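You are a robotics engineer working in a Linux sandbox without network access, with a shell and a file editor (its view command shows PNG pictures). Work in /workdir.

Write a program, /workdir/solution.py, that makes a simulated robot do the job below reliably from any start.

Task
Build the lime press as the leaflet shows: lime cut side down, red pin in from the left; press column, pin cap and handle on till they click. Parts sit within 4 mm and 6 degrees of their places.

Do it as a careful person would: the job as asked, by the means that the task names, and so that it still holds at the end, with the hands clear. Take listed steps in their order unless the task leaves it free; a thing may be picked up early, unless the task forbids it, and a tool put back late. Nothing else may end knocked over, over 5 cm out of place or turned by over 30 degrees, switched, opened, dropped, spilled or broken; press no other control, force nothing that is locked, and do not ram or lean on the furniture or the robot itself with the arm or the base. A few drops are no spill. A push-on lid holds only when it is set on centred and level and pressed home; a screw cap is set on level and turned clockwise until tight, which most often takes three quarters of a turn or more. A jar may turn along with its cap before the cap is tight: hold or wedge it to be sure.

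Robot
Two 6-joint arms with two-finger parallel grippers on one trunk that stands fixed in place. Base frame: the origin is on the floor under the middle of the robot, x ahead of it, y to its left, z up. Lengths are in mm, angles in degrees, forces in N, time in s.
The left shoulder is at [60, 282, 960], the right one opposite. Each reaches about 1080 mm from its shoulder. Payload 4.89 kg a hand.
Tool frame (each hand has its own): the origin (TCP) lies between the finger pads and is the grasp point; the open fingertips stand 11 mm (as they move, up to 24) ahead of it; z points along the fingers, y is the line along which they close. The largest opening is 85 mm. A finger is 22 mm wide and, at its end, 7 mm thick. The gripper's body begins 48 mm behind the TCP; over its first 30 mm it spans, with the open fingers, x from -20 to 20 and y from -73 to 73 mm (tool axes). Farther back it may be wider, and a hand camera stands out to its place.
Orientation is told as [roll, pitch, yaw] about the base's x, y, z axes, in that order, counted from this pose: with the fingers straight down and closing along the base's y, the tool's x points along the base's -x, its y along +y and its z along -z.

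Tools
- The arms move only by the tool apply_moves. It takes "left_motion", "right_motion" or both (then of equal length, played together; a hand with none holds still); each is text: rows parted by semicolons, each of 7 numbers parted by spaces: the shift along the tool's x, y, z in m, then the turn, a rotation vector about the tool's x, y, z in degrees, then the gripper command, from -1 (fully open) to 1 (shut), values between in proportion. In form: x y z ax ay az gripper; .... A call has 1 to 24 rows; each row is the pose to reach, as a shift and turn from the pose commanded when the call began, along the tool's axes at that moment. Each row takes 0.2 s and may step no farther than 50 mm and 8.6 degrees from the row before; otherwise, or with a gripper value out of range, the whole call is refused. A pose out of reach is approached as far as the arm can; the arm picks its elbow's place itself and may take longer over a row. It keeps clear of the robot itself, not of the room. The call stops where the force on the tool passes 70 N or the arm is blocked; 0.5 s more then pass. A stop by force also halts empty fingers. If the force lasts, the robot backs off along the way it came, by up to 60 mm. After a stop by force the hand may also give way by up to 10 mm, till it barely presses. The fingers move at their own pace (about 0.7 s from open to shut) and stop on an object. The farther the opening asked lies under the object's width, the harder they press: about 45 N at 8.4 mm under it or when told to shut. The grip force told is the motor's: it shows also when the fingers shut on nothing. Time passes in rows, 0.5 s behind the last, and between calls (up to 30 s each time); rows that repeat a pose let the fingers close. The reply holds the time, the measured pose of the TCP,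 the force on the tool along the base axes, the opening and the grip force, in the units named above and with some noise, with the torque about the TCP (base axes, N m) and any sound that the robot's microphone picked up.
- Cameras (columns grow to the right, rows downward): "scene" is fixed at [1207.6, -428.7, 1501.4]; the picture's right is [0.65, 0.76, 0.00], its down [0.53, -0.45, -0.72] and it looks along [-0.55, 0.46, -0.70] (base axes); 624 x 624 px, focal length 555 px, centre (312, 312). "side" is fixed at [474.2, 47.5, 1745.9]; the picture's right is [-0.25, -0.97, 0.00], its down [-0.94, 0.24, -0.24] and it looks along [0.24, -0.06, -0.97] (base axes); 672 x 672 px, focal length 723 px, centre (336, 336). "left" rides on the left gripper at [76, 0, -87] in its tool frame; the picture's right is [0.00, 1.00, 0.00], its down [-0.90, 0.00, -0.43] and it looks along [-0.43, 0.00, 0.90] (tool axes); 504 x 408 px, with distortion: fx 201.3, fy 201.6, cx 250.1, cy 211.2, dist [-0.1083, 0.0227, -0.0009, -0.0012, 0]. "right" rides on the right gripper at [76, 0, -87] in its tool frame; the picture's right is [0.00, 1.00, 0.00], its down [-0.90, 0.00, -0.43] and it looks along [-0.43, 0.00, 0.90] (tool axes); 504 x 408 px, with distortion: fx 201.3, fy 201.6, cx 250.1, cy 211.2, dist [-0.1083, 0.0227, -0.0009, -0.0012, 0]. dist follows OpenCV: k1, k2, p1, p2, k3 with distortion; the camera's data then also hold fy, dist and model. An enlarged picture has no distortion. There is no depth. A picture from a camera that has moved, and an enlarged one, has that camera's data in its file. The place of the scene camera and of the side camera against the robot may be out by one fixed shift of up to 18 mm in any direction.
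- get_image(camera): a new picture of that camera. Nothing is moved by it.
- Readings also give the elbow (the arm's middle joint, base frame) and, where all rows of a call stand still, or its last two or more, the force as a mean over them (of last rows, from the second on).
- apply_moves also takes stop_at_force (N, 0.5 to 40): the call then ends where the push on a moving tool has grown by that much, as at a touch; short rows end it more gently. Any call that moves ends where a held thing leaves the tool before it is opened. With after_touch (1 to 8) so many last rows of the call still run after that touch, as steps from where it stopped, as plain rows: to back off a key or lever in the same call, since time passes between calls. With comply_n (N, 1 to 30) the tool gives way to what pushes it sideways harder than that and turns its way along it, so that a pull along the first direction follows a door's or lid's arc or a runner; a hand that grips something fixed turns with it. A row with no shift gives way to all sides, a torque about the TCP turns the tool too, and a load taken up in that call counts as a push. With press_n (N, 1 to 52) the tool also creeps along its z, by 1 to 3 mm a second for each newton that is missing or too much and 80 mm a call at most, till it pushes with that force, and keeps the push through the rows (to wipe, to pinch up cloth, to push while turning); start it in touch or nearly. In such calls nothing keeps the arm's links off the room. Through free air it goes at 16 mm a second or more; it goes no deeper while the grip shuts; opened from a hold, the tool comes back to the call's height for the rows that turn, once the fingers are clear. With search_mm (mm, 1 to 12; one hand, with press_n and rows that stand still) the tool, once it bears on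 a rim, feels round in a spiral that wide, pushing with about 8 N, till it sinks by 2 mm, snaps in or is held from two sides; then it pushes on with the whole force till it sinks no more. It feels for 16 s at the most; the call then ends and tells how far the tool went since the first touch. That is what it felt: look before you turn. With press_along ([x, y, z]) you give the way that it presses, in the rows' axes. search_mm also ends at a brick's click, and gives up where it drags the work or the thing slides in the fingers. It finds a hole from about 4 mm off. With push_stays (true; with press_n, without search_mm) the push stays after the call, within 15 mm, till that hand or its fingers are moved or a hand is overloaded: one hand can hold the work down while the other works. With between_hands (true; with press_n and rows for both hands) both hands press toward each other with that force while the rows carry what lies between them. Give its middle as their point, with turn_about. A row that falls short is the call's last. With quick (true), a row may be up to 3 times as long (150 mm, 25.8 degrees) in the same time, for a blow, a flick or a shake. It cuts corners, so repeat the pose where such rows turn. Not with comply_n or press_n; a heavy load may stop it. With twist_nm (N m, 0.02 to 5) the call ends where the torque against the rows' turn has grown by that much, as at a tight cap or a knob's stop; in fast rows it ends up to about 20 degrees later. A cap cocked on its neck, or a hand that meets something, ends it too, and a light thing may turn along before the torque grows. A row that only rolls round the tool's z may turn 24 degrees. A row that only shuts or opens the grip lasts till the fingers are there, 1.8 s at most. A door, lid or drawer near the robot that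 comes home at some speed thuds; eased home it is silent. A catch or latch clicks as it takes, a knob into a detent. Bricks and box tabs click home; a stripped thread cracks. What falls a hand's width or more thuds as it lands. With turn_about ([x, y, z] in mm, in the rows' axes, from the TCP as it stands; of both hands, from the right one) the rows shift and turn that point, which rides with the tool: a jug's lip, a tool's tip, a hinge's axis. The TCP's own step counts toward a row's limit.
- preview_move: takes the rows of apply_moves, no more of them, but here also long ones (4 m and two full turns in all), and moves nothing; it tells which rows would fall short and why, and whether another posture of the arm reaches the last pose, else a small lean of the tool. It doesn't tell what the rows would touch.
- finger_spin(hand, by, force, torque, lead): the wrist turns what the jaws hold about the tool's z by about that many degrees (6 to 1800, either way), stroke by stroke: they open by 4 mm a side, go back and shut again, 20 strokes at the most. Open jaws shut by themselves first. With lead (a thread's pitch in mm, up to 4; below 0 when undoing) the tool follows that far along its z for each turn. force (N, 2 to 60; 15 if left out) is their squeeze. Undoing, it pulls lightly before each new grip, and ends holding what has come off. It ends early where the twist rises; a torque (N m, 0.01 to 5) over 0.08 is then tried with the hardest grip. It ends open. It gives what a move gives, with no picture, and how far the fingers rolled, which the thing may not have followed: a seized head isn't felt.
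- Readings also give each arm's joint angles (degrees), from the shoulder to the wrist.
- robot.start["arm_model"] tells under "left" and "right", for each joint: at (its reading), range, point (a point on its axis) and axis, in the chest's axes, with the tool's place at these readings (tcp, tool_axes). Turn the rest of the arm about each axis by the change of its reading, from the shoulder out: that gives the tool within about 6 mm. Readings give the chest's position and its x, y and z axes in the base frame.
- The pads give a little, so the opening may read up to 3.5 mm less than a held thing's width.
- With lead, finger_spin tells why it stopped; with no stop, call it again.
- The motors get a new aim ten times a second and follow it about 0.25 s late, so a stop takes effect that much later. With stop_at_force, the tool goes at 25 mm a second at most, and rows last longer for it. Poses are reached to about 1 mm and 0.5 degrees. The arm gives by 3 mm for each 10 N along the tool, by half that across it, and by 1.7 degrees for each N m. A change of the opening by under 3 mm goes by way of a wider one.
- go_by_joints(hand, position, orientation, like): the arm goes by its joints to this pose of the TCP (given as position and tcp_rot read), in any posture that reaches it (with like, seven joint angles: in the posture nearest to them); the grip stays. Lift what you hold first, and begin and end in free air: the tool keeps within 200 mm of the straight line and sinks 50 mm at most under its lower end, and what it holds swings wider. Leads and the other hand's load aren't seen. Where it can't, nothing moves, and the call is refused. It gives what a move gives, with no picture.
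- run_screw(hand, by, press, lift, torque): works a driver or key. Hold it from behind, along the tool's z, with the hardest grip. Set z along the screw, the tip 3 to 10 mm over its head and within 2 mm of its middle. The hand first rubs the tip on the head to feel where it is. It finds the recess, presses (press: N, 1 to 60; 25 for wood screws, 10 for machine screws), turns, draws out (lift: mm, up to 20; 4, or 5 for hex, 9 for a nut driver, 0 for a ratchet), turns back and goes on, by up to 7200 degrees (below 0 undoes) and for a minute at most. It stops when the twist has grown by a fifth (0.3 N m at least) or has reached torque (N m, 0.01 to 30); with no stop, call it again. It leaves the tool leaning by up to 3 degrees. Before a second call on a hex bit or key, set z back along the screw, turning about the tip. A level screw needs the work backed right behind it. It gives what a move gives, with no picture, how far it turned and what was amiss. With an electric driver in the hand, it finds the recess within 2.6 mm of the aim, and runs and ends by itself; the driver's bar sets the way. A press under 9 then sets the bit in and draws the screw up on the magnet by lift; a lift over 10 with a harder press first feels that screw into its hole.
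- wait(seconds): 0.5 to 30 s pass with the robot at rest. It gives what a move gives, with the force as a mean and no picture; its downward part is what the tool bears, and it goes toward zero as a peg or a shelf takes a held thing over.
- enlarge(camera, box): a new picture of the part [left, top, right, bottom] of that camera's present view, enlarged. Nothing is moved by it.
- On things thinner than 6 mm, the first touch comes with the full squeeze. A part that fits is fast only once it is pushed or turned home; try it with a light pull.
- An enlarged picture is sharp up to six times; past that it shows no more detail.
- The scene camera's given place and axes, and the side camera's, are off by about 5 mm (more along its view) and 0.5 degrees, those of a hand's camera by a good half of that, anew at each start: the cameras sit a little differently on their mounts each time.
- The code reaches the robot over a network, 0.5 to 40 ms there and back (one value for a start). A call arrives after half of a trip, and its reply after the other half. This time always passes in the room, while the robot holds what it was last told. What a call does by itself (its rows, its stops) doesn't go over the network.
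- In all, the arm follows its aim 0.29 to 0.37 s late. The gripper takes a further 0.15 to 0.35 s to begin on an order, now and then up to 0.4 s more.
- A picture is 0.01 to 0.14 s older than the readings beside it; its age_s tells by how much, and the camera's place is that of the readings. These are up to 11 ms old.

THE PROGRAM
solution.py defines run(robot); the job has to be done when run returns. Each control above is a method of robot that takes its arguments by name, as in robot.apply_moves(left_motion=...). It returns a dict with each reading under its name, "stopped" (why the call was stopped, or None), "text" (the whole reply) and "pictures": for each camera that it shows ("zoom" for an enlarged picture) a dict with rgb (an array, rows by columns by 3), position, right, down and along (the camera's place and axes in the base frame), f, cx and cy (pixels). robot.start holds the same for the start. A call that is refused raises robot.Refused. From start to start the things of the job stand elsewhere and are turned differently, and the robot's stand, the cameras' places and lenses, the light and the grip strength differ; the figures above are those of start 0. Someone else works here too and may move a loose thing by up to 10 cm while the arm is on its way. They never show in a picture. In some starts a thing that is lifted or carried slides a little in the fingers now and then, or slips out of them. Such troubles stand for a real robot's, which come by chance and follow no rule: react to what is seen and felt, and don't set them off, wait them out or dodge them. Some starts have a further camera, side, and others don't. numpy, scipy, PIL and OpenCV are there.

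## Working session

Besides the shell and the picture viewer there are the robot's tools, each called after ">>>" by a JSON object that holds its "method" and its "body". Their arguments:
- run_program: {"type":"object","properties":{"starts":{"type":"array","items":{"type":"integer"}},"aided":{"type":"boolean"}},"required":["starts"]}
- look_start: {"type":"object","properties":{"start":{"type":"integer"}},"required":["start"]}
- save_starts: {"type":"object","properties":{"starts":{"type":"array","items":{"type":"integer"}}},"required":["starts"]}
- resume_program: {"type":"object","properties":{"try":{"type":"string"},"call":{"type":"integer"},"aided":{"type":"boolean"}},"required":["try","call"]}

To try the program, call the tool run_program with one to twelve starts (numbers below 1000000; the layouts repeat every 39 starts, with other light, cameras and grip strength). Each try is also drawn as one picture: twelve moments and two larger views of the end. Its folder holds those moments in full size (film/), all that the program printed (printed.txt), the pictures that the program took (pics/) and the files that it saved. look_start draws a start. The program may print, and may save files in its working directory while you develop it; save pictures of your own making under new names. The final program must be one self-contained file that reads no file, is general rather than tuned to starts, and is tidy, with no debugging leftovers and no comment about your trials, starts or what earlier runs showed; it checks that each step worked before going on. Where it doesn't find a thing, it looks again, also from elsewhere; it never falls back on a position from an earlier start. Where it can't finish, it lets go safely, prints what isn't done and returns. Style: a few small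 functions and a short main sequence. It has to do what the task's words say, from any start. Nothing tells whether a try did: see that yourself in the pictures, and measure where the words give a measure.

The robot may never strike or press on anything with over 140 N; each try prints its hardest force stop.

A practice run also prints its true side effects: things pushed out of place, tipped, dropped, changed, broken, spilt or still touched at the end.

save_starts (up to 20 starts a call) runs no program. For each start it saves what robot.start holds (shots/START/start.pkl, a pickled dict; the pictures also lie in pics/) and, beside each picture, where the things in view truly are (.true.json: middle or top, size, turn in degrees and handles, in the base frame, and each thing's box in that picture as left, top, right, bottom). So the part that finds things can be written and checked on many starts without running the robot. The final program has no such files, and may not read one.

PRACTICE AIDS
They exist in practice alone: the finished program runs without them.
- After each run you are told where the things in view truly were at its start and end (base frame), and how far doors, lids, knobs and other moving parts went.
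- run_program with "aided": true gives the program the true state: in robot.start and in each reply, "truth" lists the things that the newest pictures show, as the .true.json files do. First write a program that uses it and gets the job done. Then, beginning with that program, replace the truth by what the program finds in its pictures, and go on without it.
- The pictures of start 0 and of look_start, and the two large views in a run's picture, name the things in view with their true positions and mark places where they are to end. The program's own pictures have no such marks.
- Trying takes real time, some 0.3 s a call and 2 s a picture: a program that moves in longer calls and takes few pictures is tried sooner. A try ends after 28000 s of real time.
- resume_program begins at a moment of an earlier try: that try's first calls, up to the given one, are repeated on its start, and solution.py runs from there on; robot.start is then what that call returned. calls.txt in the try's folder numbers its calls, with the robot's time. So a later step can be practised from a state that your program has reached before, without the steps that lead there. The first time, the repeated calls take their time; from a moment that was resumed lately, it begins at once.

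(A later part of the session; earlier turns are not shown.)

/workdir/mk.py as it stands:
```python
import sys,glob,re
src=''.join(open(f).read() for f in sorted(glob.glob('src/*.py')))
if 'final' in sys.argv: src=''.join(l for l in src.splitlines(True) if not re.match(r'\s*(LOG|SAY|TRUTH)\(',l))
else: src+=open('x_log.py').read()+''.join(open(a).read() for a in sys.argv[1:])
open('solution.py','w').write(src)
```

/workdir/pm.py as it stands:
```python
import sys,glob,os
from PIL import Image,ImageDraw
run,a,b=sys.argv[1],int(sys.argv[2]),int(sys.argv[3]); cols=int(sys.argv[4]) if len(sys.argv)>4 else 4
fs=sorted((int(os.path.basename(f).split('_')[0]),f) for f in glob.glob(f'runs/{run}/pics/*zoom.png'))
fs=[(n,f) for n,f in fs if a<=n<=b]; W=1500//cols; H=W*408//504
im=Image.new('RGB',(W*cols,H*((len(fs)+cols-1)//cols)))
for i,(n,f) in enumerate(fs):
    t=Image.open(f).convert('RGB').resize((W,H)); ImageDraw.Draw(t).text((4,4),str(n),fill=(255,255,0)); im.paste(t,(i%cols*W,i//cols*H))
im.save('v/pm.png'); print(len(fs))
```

```bash
cd /workdir && ls runs/051_start624 runs/051_start624/film; ls runs/051_start624/pics | tr '\n' ' ' | cut -c1-4500; cat rp.py | head -60
```

```text
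runs/051_start624:
calls.txt
film
film.png
pics
printed.txt
solution.py

runs/051_start624/film:
00_0s.png
01_29s.png
02_81s.png
03_109s.png
04_136s.png
05_197s.png
06_255s.png
07_368s.png
08_457s.png
09_568s.png
10_787s.png
11_863s.png
000_left.json 000_left.png 000_right.json 000_right.png 000_scene.json 000_scene.png 000_side.json 000_side.png 003_zoom.json 003_zoom.png 004_zoom.json 004_zoom.png 005_zoom.json 005_zoom.png 006_zoom.json 006_zoom.png 010_zoom.json 010_zoom.png 011_zoom.json 011_zoom.png 012_zoom.json 012_zoom.png 013_zoom.json 013_zoom.png 017_zoom.json 017_zoom.png 018_zoom.json 018_zoom.png 019_zoom.json 019_zoom.png 020_zoom.json 020_zoom.png 026_zoom.json 026_zoom.png 028_zoom.json 028_zoom.png 031_zoom.json 031_zoom.png 033_zoom.json 033_zoom.png 036_zoom.json 036_zoom.png 040_zoom.json 040_zoom.png 043_zoom.json 043_zoom.png 045_zoom.json 045_zoom.png 048_zoom.json 048_zoom.png 050_zoom.json 050_zoom.png 054_zoom.json 054_zoom.png 057_zoom.json 057_zoom.png 059_zoom.json 059_zoom.png 061_zoom.json 061_zoom.png 064_zoom.json 064_zoom.png 068_zoom.json 068_zoom.png 071_zoom.json 071_zoom.png 093_zoom.json 093_zoom.png 095_zoom.json 095_zoom.png 098_zoom.json 098_zoom.png 100_zoom.json 100_zoom.png 102_zoom.json 102_zoom.png 106_zoom.json 106_zoom.png 110_zoom.json 110_zoom.png 119_zoom.json 119_zoom.png 121_zoom.json 121_zoom.png 125_zoom.json 125_zoom.png 127_zoom.json 127_zoom.png 130_zoom.json 130_zoom.png 133_zoom.json 133_zoom.png 135_zoom.json 135_zoom.png 138_zoom.json 138_zoom.png 143_zoom.json 143_zoom.png 163_zoom.json 163_zoom.png 165_zoom.json 165_zoom.png 175_zoom.json 175_zoom.png 177_zoom.json 177_zoom.png 180_zoom.json 180_zoom.png 182_zoom.json 182_zoom.png 184_zoom.json 184_zoom.png 188_zoom.json 188_zoom.png 190_zoom.json 190_zoom.png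 192_zoom.json 192_zoom.png 194_zoom.json 194_zoom.png 196_zoom.json 196_zoom.png 200_zoom.json 200_zoom.png 202_zoom.json 202_zoom.png 205_zoom.json 205_zoom.png 207_zoom.json 207_zoom.png 211_zoom.json 211_zoom.png 213_zoom.json 213_zoom.png 215_zoom.json 215_zoom.png 218_zoom.json 218_zoom.png 223_zoom.json 223_zoom.png 236_zoom.json 236_zoom.png 238_zoom.json 238_zoom.png 240_zoom.json 240_zoom.png 255_zoom.json 255_zoom.png 257_zoom.json 257_zoom.png 259_zoom.json 259_zoom.png 261_zoom.json 261_zoom.png 263_zoom.json 263_zoom.png 265_zoom.json 265_zoom.png 267_zoom.json 267_zoom.png 271_zoom.json 271_zoom.png 274_zoom.json 274_zoom.png 282_zoom.json 282_zoom.png 284_zoom.json 284_zoom.png 288_zoom.json 288_zoom.png 290_zoom.json 290_zoom.png 292_zoom.json 292_zoom.png 294_zoom.json 294_zoom.png 296_zoom.json 296_zoom.png 299_zoom.json 299_zoom.png 303_zoom.json 303_zoom.png 310_zoom.json 310_zoom.png 312_zoom.json 312_zoom.png 315_zoom.json 315_zoom.png 317_zoom.json 317_zoom.png 320_zoom.json 320_zoom.png 322_zoom.json 322_zoom.png 324_zoom.json 324_zoom.png 327_zoom.json 327_zoom.png 330_zoom.json 330_zoom.png 341_zoom.json 341_zoom.png 343_zoom.json 343_zoom.png 346_zoom.json 346_zoom.png 348_zoom.json 348_zoom.png 350_zoom.json 350_zoom.png 352_zoom.json 352_zoom.png 355_zoom.json 355_zoom.png 358_zoom.json 358_zoom.png 360_zoom.json 360_zoom.png 362_zoom.json 362_zoom.png 364_zoom.json 364_zoom.png 367_zoom.json 367_zoom.png 369_zoom.json 369_zoom.png 371_zoom.json 371_zoom.png 373_zoom.json 373_zoom.png 376_zoom.json 376_zoom.png 378_zoom.json 378_zoom.png 380_zoom.json 380_zoom.png 382_zoom.json 382_zoom.png 384_zoom.json 384_zoom.png 386_zoom.json 386_zoom.png 389_zoom.json 389_zoom.png 393_zoom.json 393_zoom.png 409_zoom.json 409_zoom.png 411_zoom.json 411_zoom.png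 415_zoom.json 415_zoom.png 417_zoom.json 417_zoom.png 419_zoom.json 419_zoom.png 421_zoom.json 421_zoom.png 423_zoom.json 423_zoom.png 426_zoom.json 426_zoom.png 429_zoom.json 429_zoom.png 437_zoom.json 437_zoom.png 440_zoom.json 440_zoom.png 443_zoom.json 443_zoom.png 445_zoom.json 445_zoom.png 447_zoom.json 447_zoom.png 449_zoom.json 449_zoom.png 451_zoom.json 451_zoom.png 454_zoom.json 454_zoom.png 457_zoom.json 457_zoom.png 479_zoom.json 479_zoom.png 481_zoom.json 481_zoom.png 483_zoom.json 483_zoom.png 485_zoom.json 485_zoom.png 488_zoom.json 488_zoom.png 491_zoom.json 491_zoom.png 494_zoom.json 494_zoom.png 
from dev import *
import dev
class R: start={k:v for s in SIDES for k,v in {s+'_position':[360,285*SIDES[s],1100],s+'_tcp_rot':[0,0,0],s+'_finger_gap':85}.items()}
def vw(c,run,n,side,gap=85):
    p=pic(f'runs/{run}/pics/{n:03d}_zoom.png'); v=View(side,p,c.mounts,c.woods)
    v.tool=v.given@inv(CAMERA); v.screens=apply(v.tool,hand_shape(gap).triangles[:FINGER_TRIANGLES]); return v
def calib(c,run,left,right,base):
    views=[vw(c,run,n,'left') for n in left]+[vw(c,run,n,'right') for n in right]
    keep=dev.views_round; dev.views_round=lambda *a:views; dev.TRUTH=lambda *a:None; c.places['base']=base; calibrate(c); dev.views_round=keep
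    return c.places['base']
```

```bash
cd /workdir && cat src/i_look.py; grep -n "JOINTS = " -B14 -A16 src/d_parts.py
```

```text
# ---------------------------------------------------------------- looking

SURE = 0.3  # the agreement from which a fit is believed


def survey(cell):
    """Wide views of the table; each survey looks from other places than the one before."""
    ahead, outward = [(0, 190), (40, 290), (-40, 130)][cell.surveys % 3]
    cell.surveys += 1
    views = []
    for x, lean in ((520, 0), (650, 8), (780, 20)):
        for hand in cell.hands.values():
            eye = np.array([x + ahead, outward * SIDES[hand.side], 1150])
            cell.travel(hand, cell.vantage(hand, shift(eye - (upright(0, lean) @ CAMERA)[:3, 3]) @ upright(0, lean)))
        for hand, part in itertools.product(cell.hands.values(), ([0, 15, 309, 265], [195, 15, 504, 265])):
            views.append(cell.view(hand, hand.enlarge(part)))
    for hand in cell.hands.values():
        cell.park(hand)
    return views


def search_area(cell, name):
    """The ranges of x and y in which to look for the thing, and the heights on which it may stand."""
    if "base" not in cell.places:
        return ((400, 1100), (-300, 300)), [cell.table] if cell.table else range(680, 821, 20)
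    x, y, z = cell.places["base"][:3, 3]
    if name == "leaflet":
        return ((x + 80, x + 400), (y - 150, y + 150)), [z]
    if "tray" in name:
        return ((x - 200, x + 200), sorted(y + SIDES[name.split()[0]] * np.array([100, 350]))), [z]
    x, y, _ = cell.between_trays()
    return ((x - 165, x + 280), (y - 520, y + 520)), [z + (5 if name in IN_TRAYS else 2.5)]


def search_for(cell, name, views=()):
    """Find the thing on the table, in these views or else in new ones; tells the views that showed it."""
    cell.places.pop(name, None)
    for fresh in (not views, True, True):
        views = survey(cell) if fresh else views
        pose = find(name, views, *search_area(cell, name), cell.places)
        if pose is not None:
            cell.places[name] = pose
            TRUTH(cell, name)
            return views
    raise Trouble(f"the {name} is nowhere to be seen")


def views_round(cell, spot, points, name):
    """Views of the points from all round that spot, by both hands."""
    views = []
    for hand in cell.hands.values():
        side, hand.asked_gap = SIDES[hand.side], 85
        cell.park(cell.other(hand))
        aim = np.array([min(spot[0] - 30, 740), side * max(side * spot[1] + 50, -100), cell.table])
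        for yaw, lean in ((0, 25), (-90, 20), (0, -15), (90, 20), (130, 0)):
            camera = upright(side * yaw, lean) @ CAMERA @ turn(X, 12)
            pose = shift(aim - 290 * camera[:3, 2] - camera[:3, 3]) @ upright(side * yaw, lean)
            cell.travel(hand, cell.vantage(hand, raised(pose, max(0, cell.table + 205 - pose[2, 3]))))
            views.append(cell.view(hand, hand.picture(points), name))
    return views


def calibrate(cell):
    """Look at the base from all round, to learn how the cameras sit on the hands and how high the table is."""
    base = cell.places["base"]
    views = views_round(cell, base[:3, 3], apply(base, SHAPES["base"].points), "base")
    for reaches in ((14, 12, 10, 8, 6, 4, 3, 2, 1.5, 1), (3, 2, 1.5, 1, 0.7, 0.7, 0.7)):
        base = fit(SHAPES["base"], base, views, (10, 10, 15, 0, 0, 5), reaches, SIDES)
        base = max(base, base @ turn(Z, 180), key=lambda pose: agreement(SHAPES["base"], pose, views))
    LOG("calibrated", cell.mounts, [round(agreement(SHAPES["base"], base, [v]), 2) for v in views])
    if min(agreement(SHAPES["base"], base, [v for v in views if v.camera == side]) for side in SIDES) < 0.4:
        raise Trouble("the cameras' views of the base do not agree")
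    cell.places["base"], cell.table = base, base[2, 3]
    TRUTH(cell, "base")


def learn_wood(cell, views):
    """See what colour each camera gives the wood, where the table is bare beyond the trays."""
    for side, sign in SIDES.items():
        ground = cell.places["base"][:3, 3] + (50, 400 * sign, 0) + lattice(X, Y, 80, 10)[None]
        tints = [sample(v.tints(), v.project(ground))[v.covers(v.project(ground))] for v in views if v.camera == side]
        cell.woods[side] = tuple(np.median(np.vstack(tints), 0)[:2])
    LOG("wood", np.array(list(cell.woods.values())).ravel().round(2).tolist())


def find_wall(cell, views):
    """The y at which the table ends on the right, against the wall."""
    x, y, z = cell.places["right tray"][:3, 3]
    grid = np.stack(np.meshgrid(x + np.arange(-120, 121, 4), y - np.arange(200, 600, 4), [z]), -1)[:, :, 0]
    wood = colour_map(views, "wood", grid, grid.reshape(-1, 3), []).mean(1)
    return grid[np.flatnonzero(wood > 0.4 * wood.max())[-1], 0, 1]


def find_everything(cell):
    views = search_for(cell, "base")
    cell.table = cell.places["base"][2, 3]
    learn_wood(cell, views)
    views = search_for(cell, "leaflet", views)
    calibrate(cell)
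    for name in list(LOOKS)[1:]:
        views = search_for(cell, name, views)
    cell.props = cell.points("pin", "lever")
    cell.hands["right"].wall = find_wall(cell, views)
    LOG("wall", cell.hands["right"].wall)


def in_joint(cell, name, views):
    """The best fit of the part, a little askew, on its way into its seat."""
    tilts = [seat(cell, name) @ nudge((0, 0, 0, a, b, 0)) for a in range(-18, 19, 6) for b in range(-18, 19, 6)]
    shifts = np.outer(np.arange(0, JOINTS[name].stroke + 6, 3), -way_in(cell, name))
    return search(SHAPES[name], tilts, views, shifts, 3, leeway(name, 4, 8))


def study(cell, name, pose):
    """Look from all round for the part, however it lies: widely round that pose, and closely if doubt remains."""
    shape = SHAPES[name]
    for reach in (150, 20 + shape.size / 4):
        middle = apply(pose, shape.middle)
        views = views_round(cell, middle, middle + (reach + shape.size / 3) * np.array([X, -X, Y, -Y, Z / 2]), name)
        spot = np.r_[middle[:2], cell.table]
        guesses = [pose, find(name, views, [(v - reach, v + reach) for v in spot[:2]], [cell.table + 2.5], cell.places)]
        guesses += [in_joint(cell, name, views)] if JOINTS[name].parent in cell.built else []
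        pose = find_fallen(name, views, spot, reach, cell.places, [guess for guess in guesses if guess is not None])
        support = agreement(shape, pose, views)
        LOG("studied", name, apply(pose, shape.middle), "up", pose[2, :3], round(support, 2))
        if support < SURE / 2 or support > 1.5 * SURE and name not in (*TWO_FACED, "lime"):
            break
    if support > SURE:
        cell.places[name] = pose
        TRUTH(cell, name)
    return support > SURE


def find_again(cell, name):
    """Find a part that has fallen or been moved: round where it was, or else wherever its colour shows."""
    if study(cell, name, cell.last_seen[name]):
        return
    area, (floor,) = search_area(cell, name)
    for _ in range(2):
        for _, poses in itertools.islice(candidates(name, survey(cell), area, floor, cell.places), 2):
            if study(cell, name, poses[0]):
                return
        for other in JOINTS.keys() & cell.places.keys() - set(cell.built):
            if LOOKS[other].colour == LOOKS[name].colour:  # the one may have been taken for the other
                cell.lose(other)
    raise Lost(f"the {name} is nowhere to be seen")


def hover(cell, name, pose, least=45):
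    """That pose of the tool, raised till the fingertips are well over the part."""
    top = apply(cell.places[name], SHAPES[name].points)[:, 2].max()
    return raised(pose, max(least, top + 40 - pose[2, 3]))


def accept(cell, name, pose, views):
    """Take the pose as the thing's place if each view bears it out; else the thing counts as lost."""
    support = [agreement(SHAPES[name], pose, [view]) for view in views]
    LOG("  seen", name, difference(cell.places[name], pose), np.round(support, 2))
    if np.mean(support) > SURE and min(support) > SURE / 2:
        cell.places[name] = pose
        TRUTH(cell, name)
        return True
    cell.lose(name)
    return False


def locate(cell, hand, name, pose):
    """Look closely at a loose thing from round that pose of the hand; tells whether it is there."""
    views, known = cell.two_views(hand, name, pose), cell.places[name]
    spot = (*apply(known, LOOKS[name].heart)[:2], apply(known, SHAPES[name].points)[:, 2].min())
    level = max((known @ twin for twin in twins(name)), key=lambda option: option[2, 2])
    rests = [] if name in cell.last_seen else resting(name)
    guesses = [known] + [shift(spot) @ turn(Z, heading(level[:3, 0])) @ rest for rest in rests]
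    found = search(SHAPES[name], guesses, views, lattice(X, Y, 10, 2), 2, leeway(name, 4, 4))
    if name in TWO_FACED and distance(found, known) > 7:  # if it was moved, it may have been turned round too
        cell.lose(name)
    return name in cell.places and accept(cell, name, nearest_twin(name, found, known), views)


def confirm(cell, hand, name):
    """A last look before the fingers go down: the thing has to be where it was seen."""
    shape, known, views = SHAPES[name], cell.places[name], [cell.look(hand, name)]
    found = search(shape, [known], views, lattice(X, Y, 16, 2), 2, leeway(name, (2, 2, 0.3), 0.3))
    LOG("  confirm", name, difference(known, found), round(agreement(shape, found, views), 2))
    if distance(found, known) > 3 or agreement(shape, found, views) < 0.6 * SURE:
        cell.lose(name)
        raise Trouble(f"the {name} is no longer where it was")


def relocate_press(cell, before):
    """Find the base anew; what is built on it has gone along, and hides which way round it stands."""
    cell.places = before
    base = before["base"]
    parts = {name: inv(base) @ cell.places.pop(name) for name in cell.built}
    try:
        search_for(cell, "base")
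        found = cell.places["base"]
        base = found @ turn(Z, 180 * (len(parts) > 1 and angle(found[:3, 0], base[:3, 0]) > 90))
    finally:
        cell.places.update({name: base @ place for name, place in parts.items()})


def refresh(cell, hand, name, pose):
    """Look at a part of the press from round that pose of the hand, to have its place as this hand sees it."""
    views, before = cell.two_views(hand, name, pose), dict(cell.places)
    spread = leeway(name, 1.5, np.array([0.2, 3 if name == "lever" else 0.2, 1]))
    guesses = [before[name] @ turn(Z, a) for a in ((0, 180) if cell.built == ["base"] else (0,))]
    if not accept(cell, name, search(SHAPES[name], guesses, views, lattice(X, Y, 8, 1), 1, spread), views):
        relocate_press(cell, before)
        raise Trouble(f"the {name} was not where it had been")
    if angle(cell.places[name][:3, 0], before[name][:3, 0]) > 90:
        raise Trouble(f"the {name} stands the other way round")


def pinch_point(hand):
    """The tool's axes, set in the middle of where the pads touch the load."""
    points = apply(hand.hold, SHAPES[hand.load].cloud)
    points = points[(abs(points[:, 0]) < 13) & (points[:, 2] < fingertip(hand.gap) + 2)]
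    if not len(points):
        raise Trouble(f"the {hand.load} has slid out from between the pads")
    return hand.pose @ shift(points[abs(points[:, 1]) > abs(points[:, 1]).max() - 1.5].mean(0) * (1, 0, 1))


def gauge(cell, hand):
    """See how the load sits in the hand that has just taken it."""
    shape, tool, views = SHAPES[hand.load], hand.pose, [cell.look(hand, hand.load)]
    shifts = lattice(tool[:3, 0], tool[:3, 1], 1.5, 0.5)
    held = search(shape, [tool @ hand.hold], views, shifts, 1, leeway(hand.load, 0.7, 0.5))
    LOG("  gauged", hand.load, difference(tool, held @ inv(hand.hold)), round(agreement(shape, held, views), 2))
    hand.hold, hand.imprint = inv(tool) @ held, Imprint(shape, held, views[0])


def regauge(cell, hand):
    """See whether the load has slid or swung in the hand since."""
    name, shape, pads = hand.load, hand.imprint, pinch_point(hand)
    views, held = [cell.look(hand, name)], hand.pose @ hand.hold
    kept = fit(shape, held, views, leeway(name, 0.5, 0.5), (1.5, 1, 0.7, 0.7))
    swing = name != "lime"  # whose outline does not show a tilt
    swung = [pads @ turn(Y, a) @ inv(pads) @ held for a in sorted(range(-24 * swing, 24 * swing + 1, 3), key=abs)]
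    slid = search(shape, swung, views, np.outer(np.arange(-40, 11), Z), 1.5, leeway(name, 1, 2 * swing))
    support = [agreement(shape, pose, views) for pose in (kept, slid)]
    LOG("  held", name, *[difference(pads, pose @ inv(held) @ pads) for pose in (kept, slid)], np.round(support, 2))
    if max(support) < 0.8 * SURE:
        raise Trouble(f"the {name} is not seen in the hand")
    hand.hold = inv(hand.pose) @ (slid if support[1] > support[0] + 0.06 else kept)
86-              *[((0, *across), 10, [(-113, 0, 0)]) for across in circle(16)[:8]]],
87-    "pin": [(X, 22, [(0, 6.5, 0)]), (X, 8, [(0, -15, 0), (0, -30, 0)])],
88-    "cap": [(X, 22, [(0, -16, 0), (0, -8, 0), (0, 0, 0)]), (Y, 16, [(0, -8, 0)])],
89-    "handle": [(Y, 24, [(-12, 0, 0), (-35, 0, 0), (-58, 0, 0)]), (X, 69, [(-34.5, 0, 0)])],
90-}
91-PUSHES = {  # from where the fingertips push on a part that is in
92-    "column": Grip((0, 0, 156), 14, (0, 90, 180, 270)),
93-    "pin": Grip((0, 44, -10.3), 0, (-90,), range(28, 29)),
94-}
95-WRENCHES = {  # turn the base this way or that: one open finger in its socket, the other beside its flank
96-    sense: Grip((24, 34.4 * sense, 7.5), 85, (42 * sense, 42 * sense + 180), range(1)) for sense in (1, -1)}
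97-HOOK = Grip((-12, 0, 13), 0, (0,), range(20, 51, 5))  # draws it: shut fingers pressed into its round hollow
98-SOFT_GAPS = {"lime": 37.5}
99-SAGS = {"column": 22, "beaker": 14}  # the room that a tall part needs under it, should it slide down in the fingers
100:JOINTS = {  # in the leaflet's order
101-    "column": Joint("base", (55, 0, 6), -Z, 14, force=26),
102-    "beaker": Joint("base", (-20, 0, 12.5), -Z, 8),
103-    "bracket": Joint("column", (0, 0, 75.3), -Z, 73),
104-    "funnel": Joint("bracket", (-75, 0, -9.5), -Z, 16, force=4),
105-    "strainer": Joint("funnel", (0, 0, 24.5), -Z, 10, force=4),
106-    "lime": Joint("strainer", (0, 0, 10.4), -Z, 10, force=4, fall=4.5),
107-    "lever": Joint("column", (0, 0, 133), -Z, 25, force=6),
108-    "pin": Joint("column", (0, 15, 133), -Y, 45, force=6),
109-    "cap": Joint("column", (0, -15, 133), Y, 15, force=26),
110-    "handle": Joint("lever", (-100, 0, 0), X, 27),
111-}
112-IN_TRAYS = ("lever", "pin", "cap", "handle")
113-CLICKING = ("column", "cap", "handle")
114-ROUND_ABOUT = {"beaker": Z, "funnel": Z, "strainer": Z, "lime": Z, "pin": Y, "cap": Y, "handle": X}
115-
116-
```

```bash
cd /workdir && python3 pm.py 051_start624 125 257 6
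```

```text
33
```

View /workdir/v/pm.png

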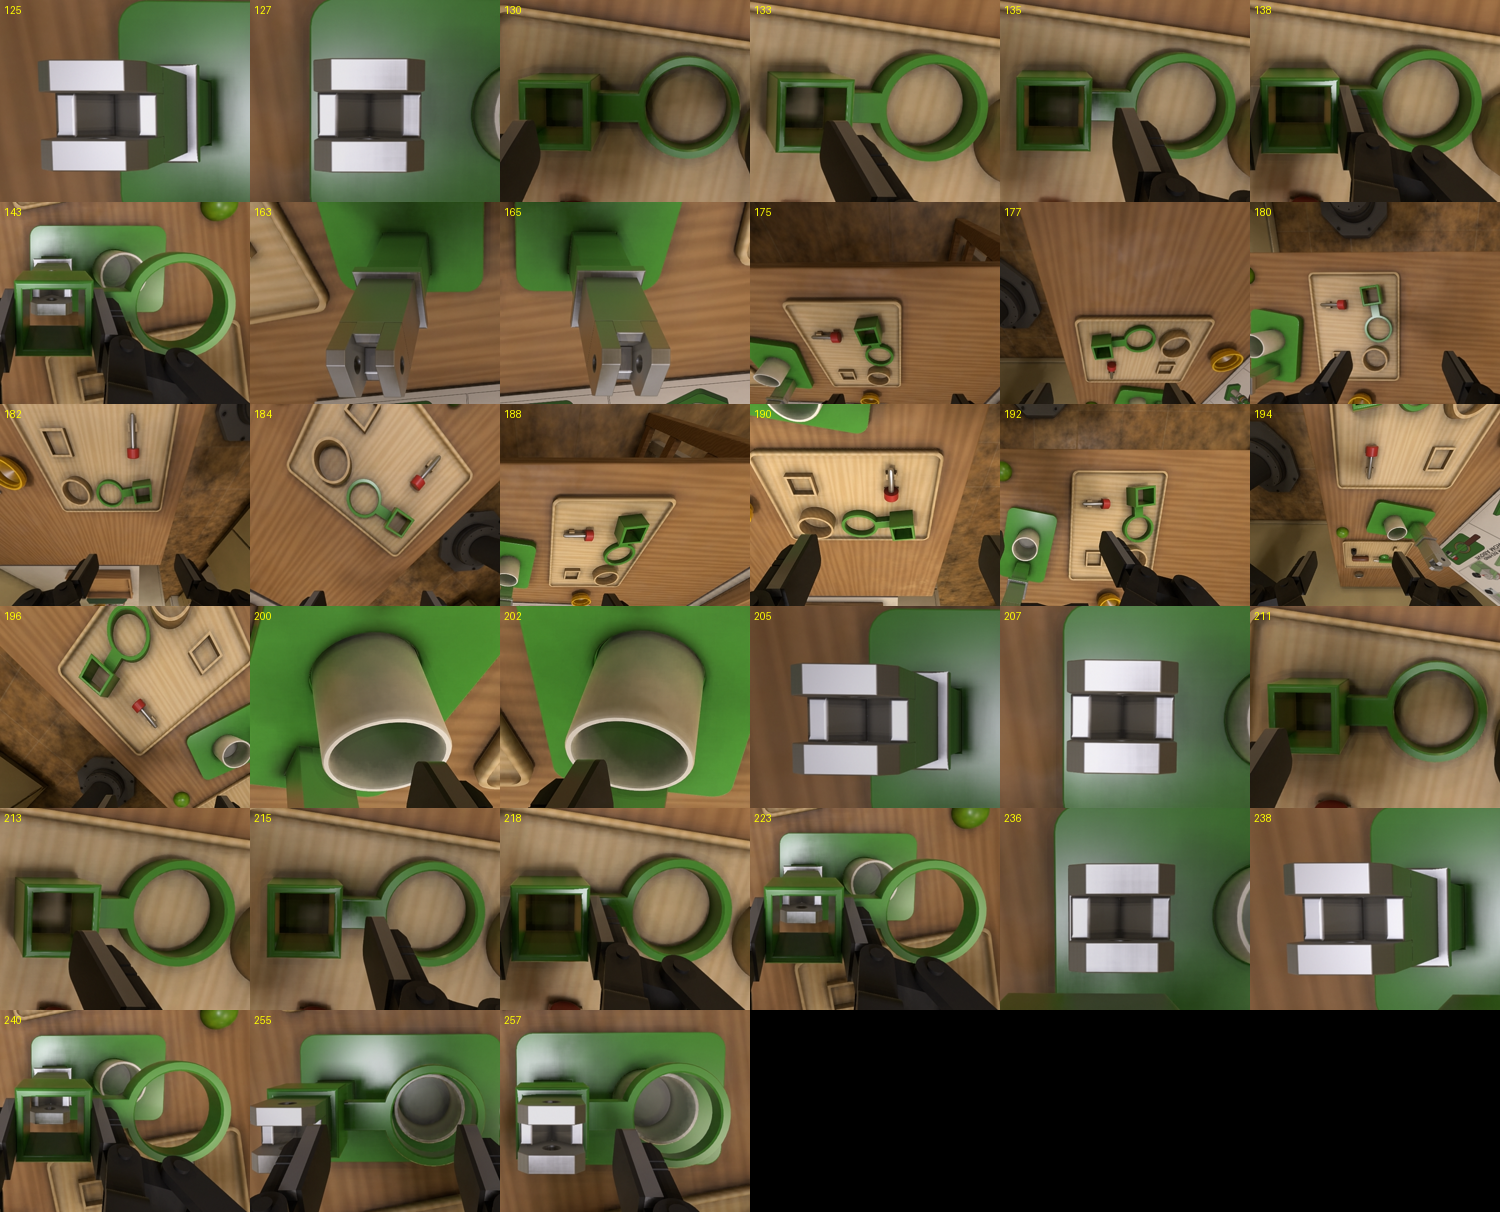

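View /workdir/runs/051_start624/film.png

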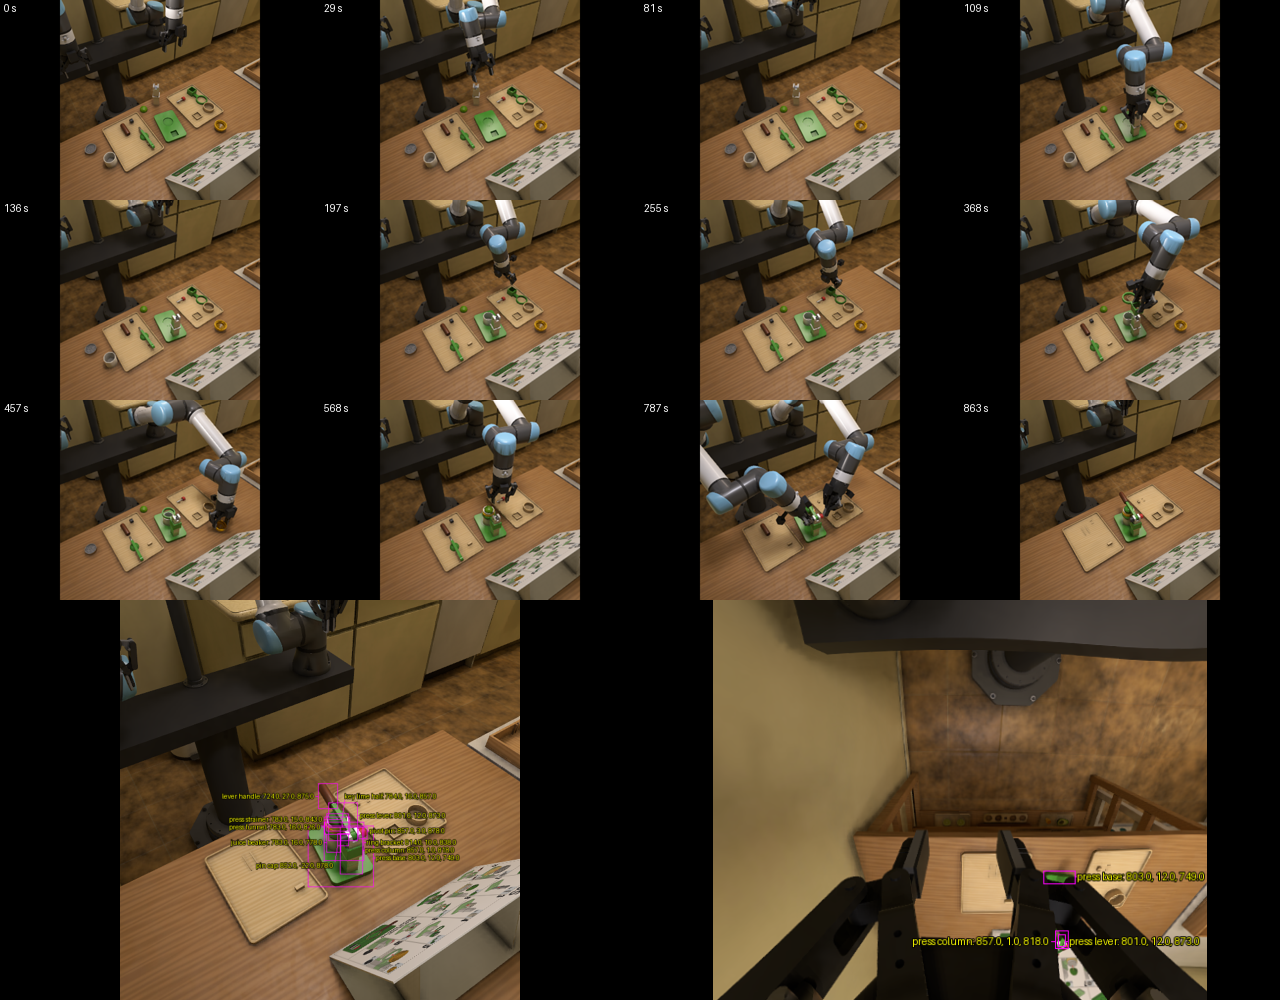

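```bash
cd /workdir && python3 mk.py
```

```text
(no output)
```

>>> {"method": "run_program", "body": {"starts": [624,622,626], "aided": true}}

```text
start 624: the program ran to its end; ended at 1034 s after 529 calls; force stops 0; side effects: none; picture: runs/052_start624/film.png
truly, at the start (base frame, mm): press base middle [803.0, 11.0, 749.0], turned -101.0 degrees; juice beaker middle [814.0, -309.0, 766.0], turned -137.0 degrees; ring bracket middle [732.0, 260.0, 762.0], turned 98.0 degrees; press funnel middle [952.0, 211.0, 756.0], turned -95.0 degrees; press strainer middle [706.0, -361.0, 748.0], turned -83.0 degrees; key lime half middle [635.0, -40.0, 751.0], turned -61.0 degrees; press lever middle [801.0, -125.0, 759.0], turned -90.0 degrees; pivot pin middle [702.0, 161.0, 756.0], turned 90.0 degrees; press column middle [638.0, 41.0, 812.0], turned 52.0 degrees; pin cap middle [674.0, -135.0, 756.0], turned 92.0 degrees; lever handle middle [702.0, -185.0, 757.0], turned -90.0 degrees; left press parts tray middle [762.0, 210.0, 754.0], turned -90.0 degrees; right press parts tray middle [762.0, -180.0, 748.0], turned -90.0 degrees
truly, at the end (base frame, mm): press base middle [802.0, 12.0, 749.0], turned -101.0 degrees; juice beaker middle [783.0, 16.0, 778.0], turned -118.0 degrees; ring bracket middle [814.0, 10.0, 838.0], turned -102.0 degrees; press funnel middle [783.0, 17.0, 826.0], turned -92.0 degrees; press strainer middle [783.0, 18.0, 843.0], turned -35.0 degrees; key lime half middle [783.0, 18.0, 857.0], turned -57.0 degrees; press lever middle [801.0, 14.0, 873.0], turned -102.0 degrees; pivot pin middle [857.0, 3.0, 878.0], turned -14.0 degrees; press column middle [856.0, 1.0, 818.0], turned 78.0 degrees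; pin cap middle [851.0, -22.0, 878.0], turned 170.0 degrees; lever handle middle [724.0, 30.0, 875.0], turned -102.0 degrees
Trouble: the bracket did not go home.
Trouble: the bracket did not go home.
Trouble: the bracket did not go home.
Trouble: the bracket did not go home.
Trouble: the bracket did not go home.
Trouble: the bracket did not go home.
The press is built.
clock 1034 cpu 68

start 622: the program ran to its end; ended at 595 s after 322 calls; force stops 0; side effects: none; picture: runs/052_start622/film.png
truly, at the start (base frame, mm): press base middle [737.0, 6.0, 749.0], turned -98.0 degrees; juice beaker middle [877.0, -274.0, 766.0], turned 146.0 degrees; ring bracket middle [664.0, 250.0, 762.0], turned -90.0 degrees; press funnel middle [871.0, 273.0, 757.0], turned -45.0 degrees; press strainer middle [663.0, -378.0, 748.0], turned -112.0 degrees; key lime half middle [774.0, -337.0, 751.0], turned -150.0 degrees; press lever middle [751.0, -125.0, 759.0], turned -90.0 degrees; pivot pin middle [652.0, 161.0, 756.0], turned 90.0 degrees; press column middle [563.0, 134.0, 812.0], turned -96.0 degrees; pin cap middle [624.0, -135.0, 756.0], turned 92.0 degrees; lever handle middle [652.0, -185.0, 757.0], turned -90.0 degrees; left press parts tray middle [712.0, 210.0, 754.0], turned -90.0 degrees; right press parts tray middle [712.0, -180.0, 748.0], turned -90.0 degrees
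truly, at the end (base frame, mm): press base middle [737.0, 6.0, 749.0], turned -98.0 degrees; juice beaker middle [718.0, 9.0, 778.0], turned 137.0 degrees; ring bracket middle [748.0, 5.0, 838.0], turned -99.0 degrees; press funnel middle [717.0, 9.0, 826.0], turned -67.0 degrees; press strainer middle [717.0, 9.0, 843.0], turned -136.0 degrees; key lime half middle [718.0, 9.0, 857.0], turned -115.0 degrees; press lever middle [735.0, 7.0, 873.0], turned -99.0 degrees; pivot pin middle [792.0, 0.0, 879.0], turned -175.0 degrees; press column middle [791.0, -2.0, 818.0], turned -99.0 degrees; pin cap middle [788.0, -25.0, 879.0], turned 176.0 degrees; lever handle middle [658.0, 19.0, 875.0], turned -99.0 degrees
The press is built.
clock 595 cpu 40

start 626: the program ran to its end; ended at 835 s after 441 calls; force stops 0; side effects: none; picture: runs/052_start626/film.png
truly, at the start (base frame, mm): press base middle [764.0, -50.0, 749.0], turned -92.0 degrees; juice beaker middle [769.0, -276.0, 771.0], turned 104.0 degrees; ring bracket middle [664.0, 200.0, 762.0], turned -90.0 degrees; press funnel middle [780.0, 202.0, 762.0], turned -90.0 degrees; press strainer middle [601.0, -396.0, 748.0], turned 99.0 degrees; key lime half middle [725.0, -404.0, 751.0], turned -75.0 degrees; press lever middle [751.0, -175.0, 759.0], turned -90.0 degrees; pivot pin middle [652.0, 111.0, 756.0], turned 90.0 degrees; press column middle [771.0, 302.0, 812.0], turned -7.0 degrees; pin cap middle [624.0, -185.0, 756.0], turned 96.0 degrees; lever handle middle [652.0, -235.0, 757.0], turned -90.0 degrees; right press parts tray middle [712.0, -230.0, 748.0], turned -90.0 degrees; left press parts tray middle [712.0, 160.0, 754.0], turned -90.0 degrees
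truly, at the end (base frame, mm): press base middle [764.0, -50.0, 749.0], turned -92.0 degrees; juice beaker middle [744.0, -49.0, 778.0], turned 115.0 degrees; ring bracket middle [775.0, -51.0, 838.0], turned -92.0 degrees; press funnel middle [743.0, -50.0, 826.0], turned -109.0 degrees; press strainer middle [743.0, -50.0, 843.0], turned 126.0 degrees; key lime half middle [744.0, -50.0, 857.0], turned -139.0 degrees; press lever middle [762.0, -51.0, 873.0], turned -92.0 degrees; pivot pin middle [819.0, -50.0, 878.0], turned -54.0 degrees; press column middle [819.0, -52.0, 818.0], turned -92.0 degrees; pin cap middle [818.0, -75.0, 878.0], turned -16.0 degrees; lever handle middle [684.0, -48.0, 875.0], turned -92.0 degrees
Trouble: the beaker is not seen in its place.
The press is built.
clock 835 cpu 74
```

```bash
cd /workdir && cp old/final_051.py solution.py && ls runs | tail -3 && ls runs/052_start624
```

```text
052_start622
052_start624
052_start626
calls.txt
film
film.png
log.txt
pics
printed.txt
solution.py
views.pkl
```

```bash
cd /workdir; uptime; grep -n "bracket" runs/052_start624/log.txt | head -3; awk '/gauged bracket/{f=1} f' runs/052_start624/log.txt | cut -c1-230 | head -90; grep -n "calibrated" runs/052_start624/log.txt | cut -c1-400
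```

```text
 18:00:14 up  5:29,  0 users,  load average: 0.00, 0.02, 0.09
12:  73 find bracket [(0.4, 0.71)]
13:  73      vs truth bracket [-2.1  0.9 -1.7] 1 tilt 0
65: 175 plan bracket ('left', 5.1, 20)
 203   gauged bracket [ 0.  -2.   0.   0.2 -0.  -0. ] 0.6
 211   held bracket [ 0.  -0.1  0.  -0.  -0.1  0. ] [ 0.3 -0.4 -0.3 -1.7 -0.1 -1.2] [0.27 0.46]
 215    feel l [ 1.1 -0.3 62.7] F [2.2, -0.2, -1.4] gap 39.0 stopped in row 10 (left hand): the force on the tool changed  #114
 220    press 4 l [ 1.3 -0.1 62.2] F [2.0, -1.5, 3.5] gap 39.0   #115
 226    press 8 l [ 2.2 -0.4 48.8] F [2.5, -1.8, 6.9] gap 39.0   #116
 231    press 8 l [ 2.2 -0.3 48.4] F [3.8, -1.6, 8.3] gap 39.0   #117
 235    press 2 l [ 2.1 -0.3 48.3] F [4.3, -1.7, 1.3] gap 39.0   #118
Trouble: the bracket did not go home.
 243   seen column [-0.2  0.2  0.2  0.   0.   0.1] [0.46 0.49]
 243      vs truth column [-0.7  0.3  0.1] 1 tilt 0
 246   held bracket [ 0.   0.1 -0.1  0.   0.  -0.2] [-0.1  0.2 -0.   0.1 -0.  -0.3] [0.47 0.48]
 251    feel l [ 0.9 -0.1 63.1] F [0.8, -1.2, -0.5] gap 39.0 stopped in row 10 (left hand): the force on the tool changed  #130
 256    press 4 l [ 0.9 -0.2 62.9] F [2.7, -1.9, 3.8] gap 39.0   #131
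 261    press 8 l [ 2.1 -0.5 49.7] F [5.9, -2.4, 6.8] gap 39.0   #132
 266    press 8 l [ 2.1 -0.3 48.8] F [5.3, -2.4, 6.4] gap 39.0   #133
 271    press 2 l [ 2.1 -0.3 48.7] F [5.0, -0.9, 0.9] gap 39.0   #134
Trouble: the bracket did not go home.
 279   seen column [-0.1 -0.2 -0.6  0.   0.   0. ] [0.44 0.45]
 279      vs truth column [-0.8  0.1 -0.5] 1 tilt 0
 281   held bracket [ 0.1  0.   0.1  0.  -0.  -0.1] [ 0.   0.3  0.1  0.2 -0.  -0. ] [0.48 0.48]
 287    feel l [ 0.4 -0.2 63.7] F [1.3, -1.5, -0.4] gap 39.0 stopped in row 9 (left hand): the force on the tool changed   #147
 292    press 4 l [ 0.4 -0.2 63.5] F [1.1, -1.8, 3.1] gap 39.0   #148
 298    press 8 l [ 2.2 -0.2 49.7] F [6.2, -2.5, 5.5] gap 39.0   #149
 303    press 8 l [ 1.9 -0.1 47.2] F [3.9, -0.3, 5.7] gap 39.0   #150
 307    ! heard: pop #151
 307    press 2 l [ 1.1 -0.4 40.7] F [0.7, -1.2, 0.8] gap 39.0  ['heard: pop'] #151
Trouble: the bracket did not go home.
 321    down l [ 1.8 -1.3 -3.2 -0.  -0.1  0. ] F [-0.1, -0.3, -0.1] gap 38.8 stopped in row 15 (left hand): the force on the tool changed  #156
 330 lean [-1.7 -1.5 -0. ]
 335    touching l [ 3.8 -0.4 10.6 -0.2  0.1 -0.1] F [-1.8, 0.5, 1.0] gap 14.4 stopped in row 5 (left hand): the force on the tool changed  ['heard: snap'] #165
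 339    secured l True F [-4.9, 1.6, 25.5] gap 14.6   #168
 384 find bracket [(0.48, 0.72)]
 384 studied bracket [725. 260. 762.] up [0. 0. 1.] 0.6
 384      vs truth bracket [-1.  0. -0.] 1 tilt 0
 402   seen beaker [-0.9  0.8  0.   0.2  0.  -0. ] [0.59 0.61]
 402      vs truth beaker [-0.9  0.3  0.6]  tilt 0
 402 plan bracket ('left', 5.0, 20)
 412   seen column [-0.1  0.3 -0.1  0.   0.  -0.3] [0.44 0.46]
 412      vs truth column [-0.9  0.4 -0.6] 1 tilt 0
 421   seen bracket [ 0.4  0.4 -0.5 -0.2  0.7  0.5] [0.43 0.56]
 421      vs truth bracket [-1.5 -0.1  0.1] 1 tilt 0
 421 plan bracket ('left', 5.1, 20)
 424   confirm bracket [ 0.   0.1 -0.   0.  -0.  -0.2] 0.62
 427    at l [-0.2  0.5  0.7 -0.  -0.3  0. ] F [-0.7, 0.5, -0.2] gap 52.2   #209
 429    shut l F [0.4, -0.6, 1.1] gap 39.0   #210
 429   gauged bracket [ 0.3 -2.2  0.1  0.1 -0.1 -0.1] 0.6
 437   held bracket [-0.  -0.  -0.  -0.1 -0.1  0. ] [ 0.1  0.3 -0.3 -1.5  0.  -1.1] [0.24 0.45]
 443    feel l [ 0.5 -0.4 64.7] F [-0.3, -0.3, -0.7] gap 39.0 stopped in row 9 (left hand): the force on the tool changed   #219
 449    press 4 l [ 1.  -0.1 63.9] F [2.9, -0.7, 3.3] gap 39.0   #220
 454    press 8 l [ 2.  -0.2 49.1] F [6.8, -1.8, 6.3] gap 39.0   #221
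 459    press 8 l [ 2.2 -0.2 46. ] F [2.5, -2.2, 6.2] gap 39.0   #222
 463    press 2 l [ 2.2 -0.1 45.9] F [1.9, -2.0, 1.8] gap 39.0   #223
Trouble: the bracket did not go home.
 471   seen column [-0.4 -0.1  0.7  0.  -0.  -0.1] [0.50 0.49]
 471      vs truth column [-0.3  0.4  0.1] 1 tilt 0
 474   held bracket [ 0.1  0.1 -0.1 -0.1 -0.  -0.2] [-0.2  0.2 -0.1 -0.1  0.7 -0.5] [0.45 0.45]
 477    feel l [ 0.6 -0.1 64.2] F [0.9, -0.9, 0.4] gap 39.0 stopped in row 8 (left hand): the force on the tool changed   #234
 483    press 4 l [ 0.7  0.1 63.8] F [2.5, -0.5, 3.0] gap 39.0   #235
 488    press 8 l [ 2.3  0.1 48.2] F [6.8, -1.4, 7.2] gap 39.0   #236
 493    press 8 l [ 2.4 -0.2 46.6] F [6.2, -2.3, 8.5] gap 39.0   #237
 498    press 2 l [ 2.4 -0.1 46.4] F [3.4, -1.6, 0.7] gap 39.0   #238
Trouble: the bracket did not go home.
 506   seen column [-0.   0.2  0.1 -0.   0.  -0.1] [0.40 0.49]
 506      vs truth column [-0.2  0.6  0.3] 1 tilt 0
 508   held bracket [ 0.   0.  -0.   0.   0.  -0.1] [-0.1  0.4 -0.   0.3  0.1  0. ] [0.45 0.45]
 513    feel l [ 0.9 -0.2 63.6] F [1.8, -1.7, 0.1] gap 39.0 stopped in row 9 (left hand): the force on the tool changed   #250
 518    press 4 l [ 1.1 -0.3 63.2] F [2.7, -1.5, 2.5] gap 39.0   #251
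 523    press 8 l [ 2.  -0.3 49.3] F [6.7, -2.4, 5.3] gap 39.0   #252
 528    press 8 l [ 2.1 -0.5 46.3] F [4.0, 0.0, 5.9] gap 39.0   #253
 533    press 2 l [ 2.1 -0.2 35.8] F [6.1, -2.5, -0.3] gap 38.8   #254
Trouble: the bracket did not go home.
 546    down l [ 1.7 -1.7 -2.   0.   0.3 -0.4] F [0.5, 0.0, -0.2] gap 38.8 stopped in row 15 (left hand): the force on the tool changed  #259
 593 find bracket [(0.49, 0.73)]
 593 studied bracket [721.8 260.7 761.9] up [0. 0. 1.] 0.6
 593      vs truth bracket [-1.2  0.7 -0.1] 1 tilt 0
 611   seen beaker [-0.1  0.1 -0.2 -0.  -0.1  0. ] [0.58 0.57]
 611      vs truth beaker [0.  0.4 0.5]  tilt 0
 611 plan bracket ('left', 5.1, 20)
 621   seen column [-0.1 -0.2 -0.6  0.   0.  -0.4] [0.42 0.50]
 621      vs truth column [-0.4  0.4 -0.3] 1 tilt 0
 630   seen bracket [ 0.4  0.2 -0.2  0.   0.7  0.5] [0.43 0.58]
 630      vs truth bracket [-1.9  0.7  0.3] 1 tilt 0
 630 plan bracket ('left', 5.1, 20)
 633   confirm bracket [ 0.   0.  -0.   0.  -0.1 -0.1] 0.6
 636    at l [-0.3 -0.1 -0.7  0.2  0.2  0.3] F [-0.2, -0.3, 0.1] gap 52.3   #301
 638    shut l F [0.2, -0.6, 0.4] gap 39.2   #302
 638   gauged bracket [ 0.1 -1.6  0.1  0.1 -0.  -0.1] 0.59
 646   held bracket [-0.2 -0.1 -0.2 -0.1  0.  -0.1] [-0.3  1.3 -0.5 -0.5  0.1 -0.2] [0.22 0.51]
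 654    feel l [ 0.4 -0.3 50.9] F [-0.5, 0.5, -0.6] gap 39.2 stopped in row 18 (left hand): the force on the tool changed  #311
 658    press 4 l [ 0.3 -0.3 39.4] F [3.2, -0.9, 0.8] gap 39.2   #312
5:  73 calibrated {'left': array([-0.2, -1.7,  0. ,  0.1, -0. , -0.4]), 'right': array([-4. , -1.3,  0.4, -0.1,  0. , -0.6])} [np.float64(0.51), np.float64(0.6), np.float64(0.74), np.float64(0.64), np.float64(0.6), np.float64(0.62), np.float64(0.64), np.float64(0.63), np.float64(0.69), np.float64(0.65)]
```

```bash
cd /workdir && sed -n '/^class Hand/,$p' src/e_arm.py; grep -n "def SAY" -A8 src/*.py dev*.py mk.py | head -30;  grep -n "def TRUTH" -A16 src/*.py mk.py | head -30
```

```text
class Hand:
    def __init__(self, link, side):
        self.link, self.side = link, side
        self.load = self.hold = self.width = None  # what it carries: its name, pose in the tool frame and width
        self.imprint = None  # how the load looked when it was taken
        self.asked_gap, self.wall = 85, -560

    @property
    def pose(self):
        return self.link.pose(self.side)

    @property
    def aim(self):
        return self.link.aims[self.side]

    @property
    def gap(self):
        return float(self.link.readings[self.side + "_finger_gap"])

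    @property
    def force(self):
        return self.link.readings[self.side + "_ft_force"]

    @property
    def grasp(self):
        return Grasp(inv(self.hold), self.width)

    def grips(self, name, width):
        return max(width - 4.5, SOFT_GAPS.get(name, 0) + 1.2) < self.gap < width + 3

    def reaches(self, pose, spare):
        stretch, bend, roll = posture(self.side, pose)
        return (280 < stretch < LONGEST_STRETCH - spare and -72 < SIDES[self.side] * bend < 52
                and abs(roll) < 170 - spare and wrist_joints(self.side, pose)[2, 1] > self.wall + 110 + spare)

    def within_reach(self, pose, spare=8):
        """The pose, drawn toward an easy one as far as the arm needs."""
        easy = shift(450, 200 * SIDES[self.side], pose[2, 3]) @ DOWN
        inward = (apply(easy, (0, 0, -242)) - apply(pose, (0, 0, -242))) * (1, 1, 0)
        drawn = (shift(share * inward) @ pose for share in np.arange(0, 1, 0.02))
        eased = next((option for option in drawn if self.reaches(option, spare)), None)
        if eased is None:
            eased = next((option for option in between(self.side, pose, easy) if self.reaches(option, spare)), easy)
        return eased

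    def rows(self, poses):
        steps = [difference(self.aim, pose) / (1000, 1000, 1000, 1, 1, 1) for pose in poses]
        grip = np.clip(1 - self.asked_gap / 42.5, -1, 1)
        return ";".join(" ".join(f"{v:.5f}" for v in (*step, grip)) for step in steps)

    def play(self, poses, **options):
        """Send the poses as rows; tells why the hand did not get to the last one, if it did not."""
        while poses:
            batch, poses = poses[:24], poses[24:]
            rows = {self.side + "_motion": self.rows(batch)}
            self.link.aims[self.side] = batch[-1]
            stopped = self.link.call("apply_moves", **rows, **options)["stopped"]
            row = re.search(r"row (\d+).*left the tool", stopped or "")
            if self.load and (row or not self.grips(self.load, self.width)):
                raise Trouble(f"the {self.load} has slipped from the {self.side} hand")
            if row:
                rest = batch[min(int(row[1]), len(batch)) - 1:]
                poses = between(self.side, self.aim, rest[0]) + rest[1:] + poses
            elif stopped:
                return stopped
        if "press_n" not in options and distance(self.pose, self.aim) > 12:
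            LOG("   ! off by", (self.pose - self.aim)[:3, 3], posture(self.side, self.aim))
            self.link.aims[self.side] = self.pose
            return "out of reach"

    def course(self, goals, step):
        return [pose for a, b in zip((self.aim, *goals), goals) for pose in between(self.side, a, b, step)]

    def move(self, *goals, step=48):
        """Go through the poses in free air."""
        if stopped := self.play(self.course(goals, step) + [goals[-1]]):
            raise Trouble(f"the {self.side} hand did not arrive ({stopped})")

    def settle(self, goal, way):
        """Go to the pose, and as exactly as the arm can onto its line along that way."""
        self.move(goal, step=4)
        for _ in range(4):
            miss = (goal - self.pose)[:3, 3]
            if norm(np.cross(miss, way)) > 0.6:
                self.move(shift(0.6 * miss) @ self.aim)

    def feel(self, *goals, force, step=4):
        """Go slowly through the poses, till something pushes back with that force."""
        self.play(self.course(goals, step), stop_at_force=force)

    def press(self, way, force, depth=0, aside=(0, 0, 0), **options):
        """Push along the way with that force for as long as it takes to go so deep, yielding to a push across it."""
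        along, rows = (self.aim[:3, :3].T @ way).round(5).tolist(), int(np.clip(5 + depth / 3, 5, 24))
        goal = shift(aside + 0.1 * np.cross(np.cross(way, self.force), way)) @ self.aim
        self.play([goal] * rows, press_n=force, press_along=along, **options)
        self.link.aims[self.side] = shift(way * ((self.pose - self.aim)[:3, 3] @ way)) @ self.aim

    def set_gap(self, gap):
        self.asked_gap = gap
        self.play([self.aim] * 2)

    def picture(self, points):
        """An enlarged picture of what lies round the points."""
        local = apply(inv(self.pose @ CAMERA), points)
        flat = local[:, :2] / np.maximum(local[:, 2:], 0.55 * norm(local, axis=1, keepdims=True))
        r2 = (flat ** 2).sum(1, keepdims=True)
        pixels = flat * (1 - 0.108 * r2 + 0.023 * r2 ** 2) * 201 + (250, 211)
        half = np.array([252, 204]) * np.clip(((np.ptp(pixels, axis=0) + 16) / (504, 408)).max(), 1 / 6, 1)
        middle = np.clip((pixels.min(0) + pixels.max(0)) / 2, half, (504, 408) - half)
        return self.enlarge(np.round([middle - half, middle + half]).astype(int).ravel().tolist())

    def enlarge(self, part):
        return self.link.call("enlarge", camera=self.side, box=part)["pictures"]["zoom"]
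```

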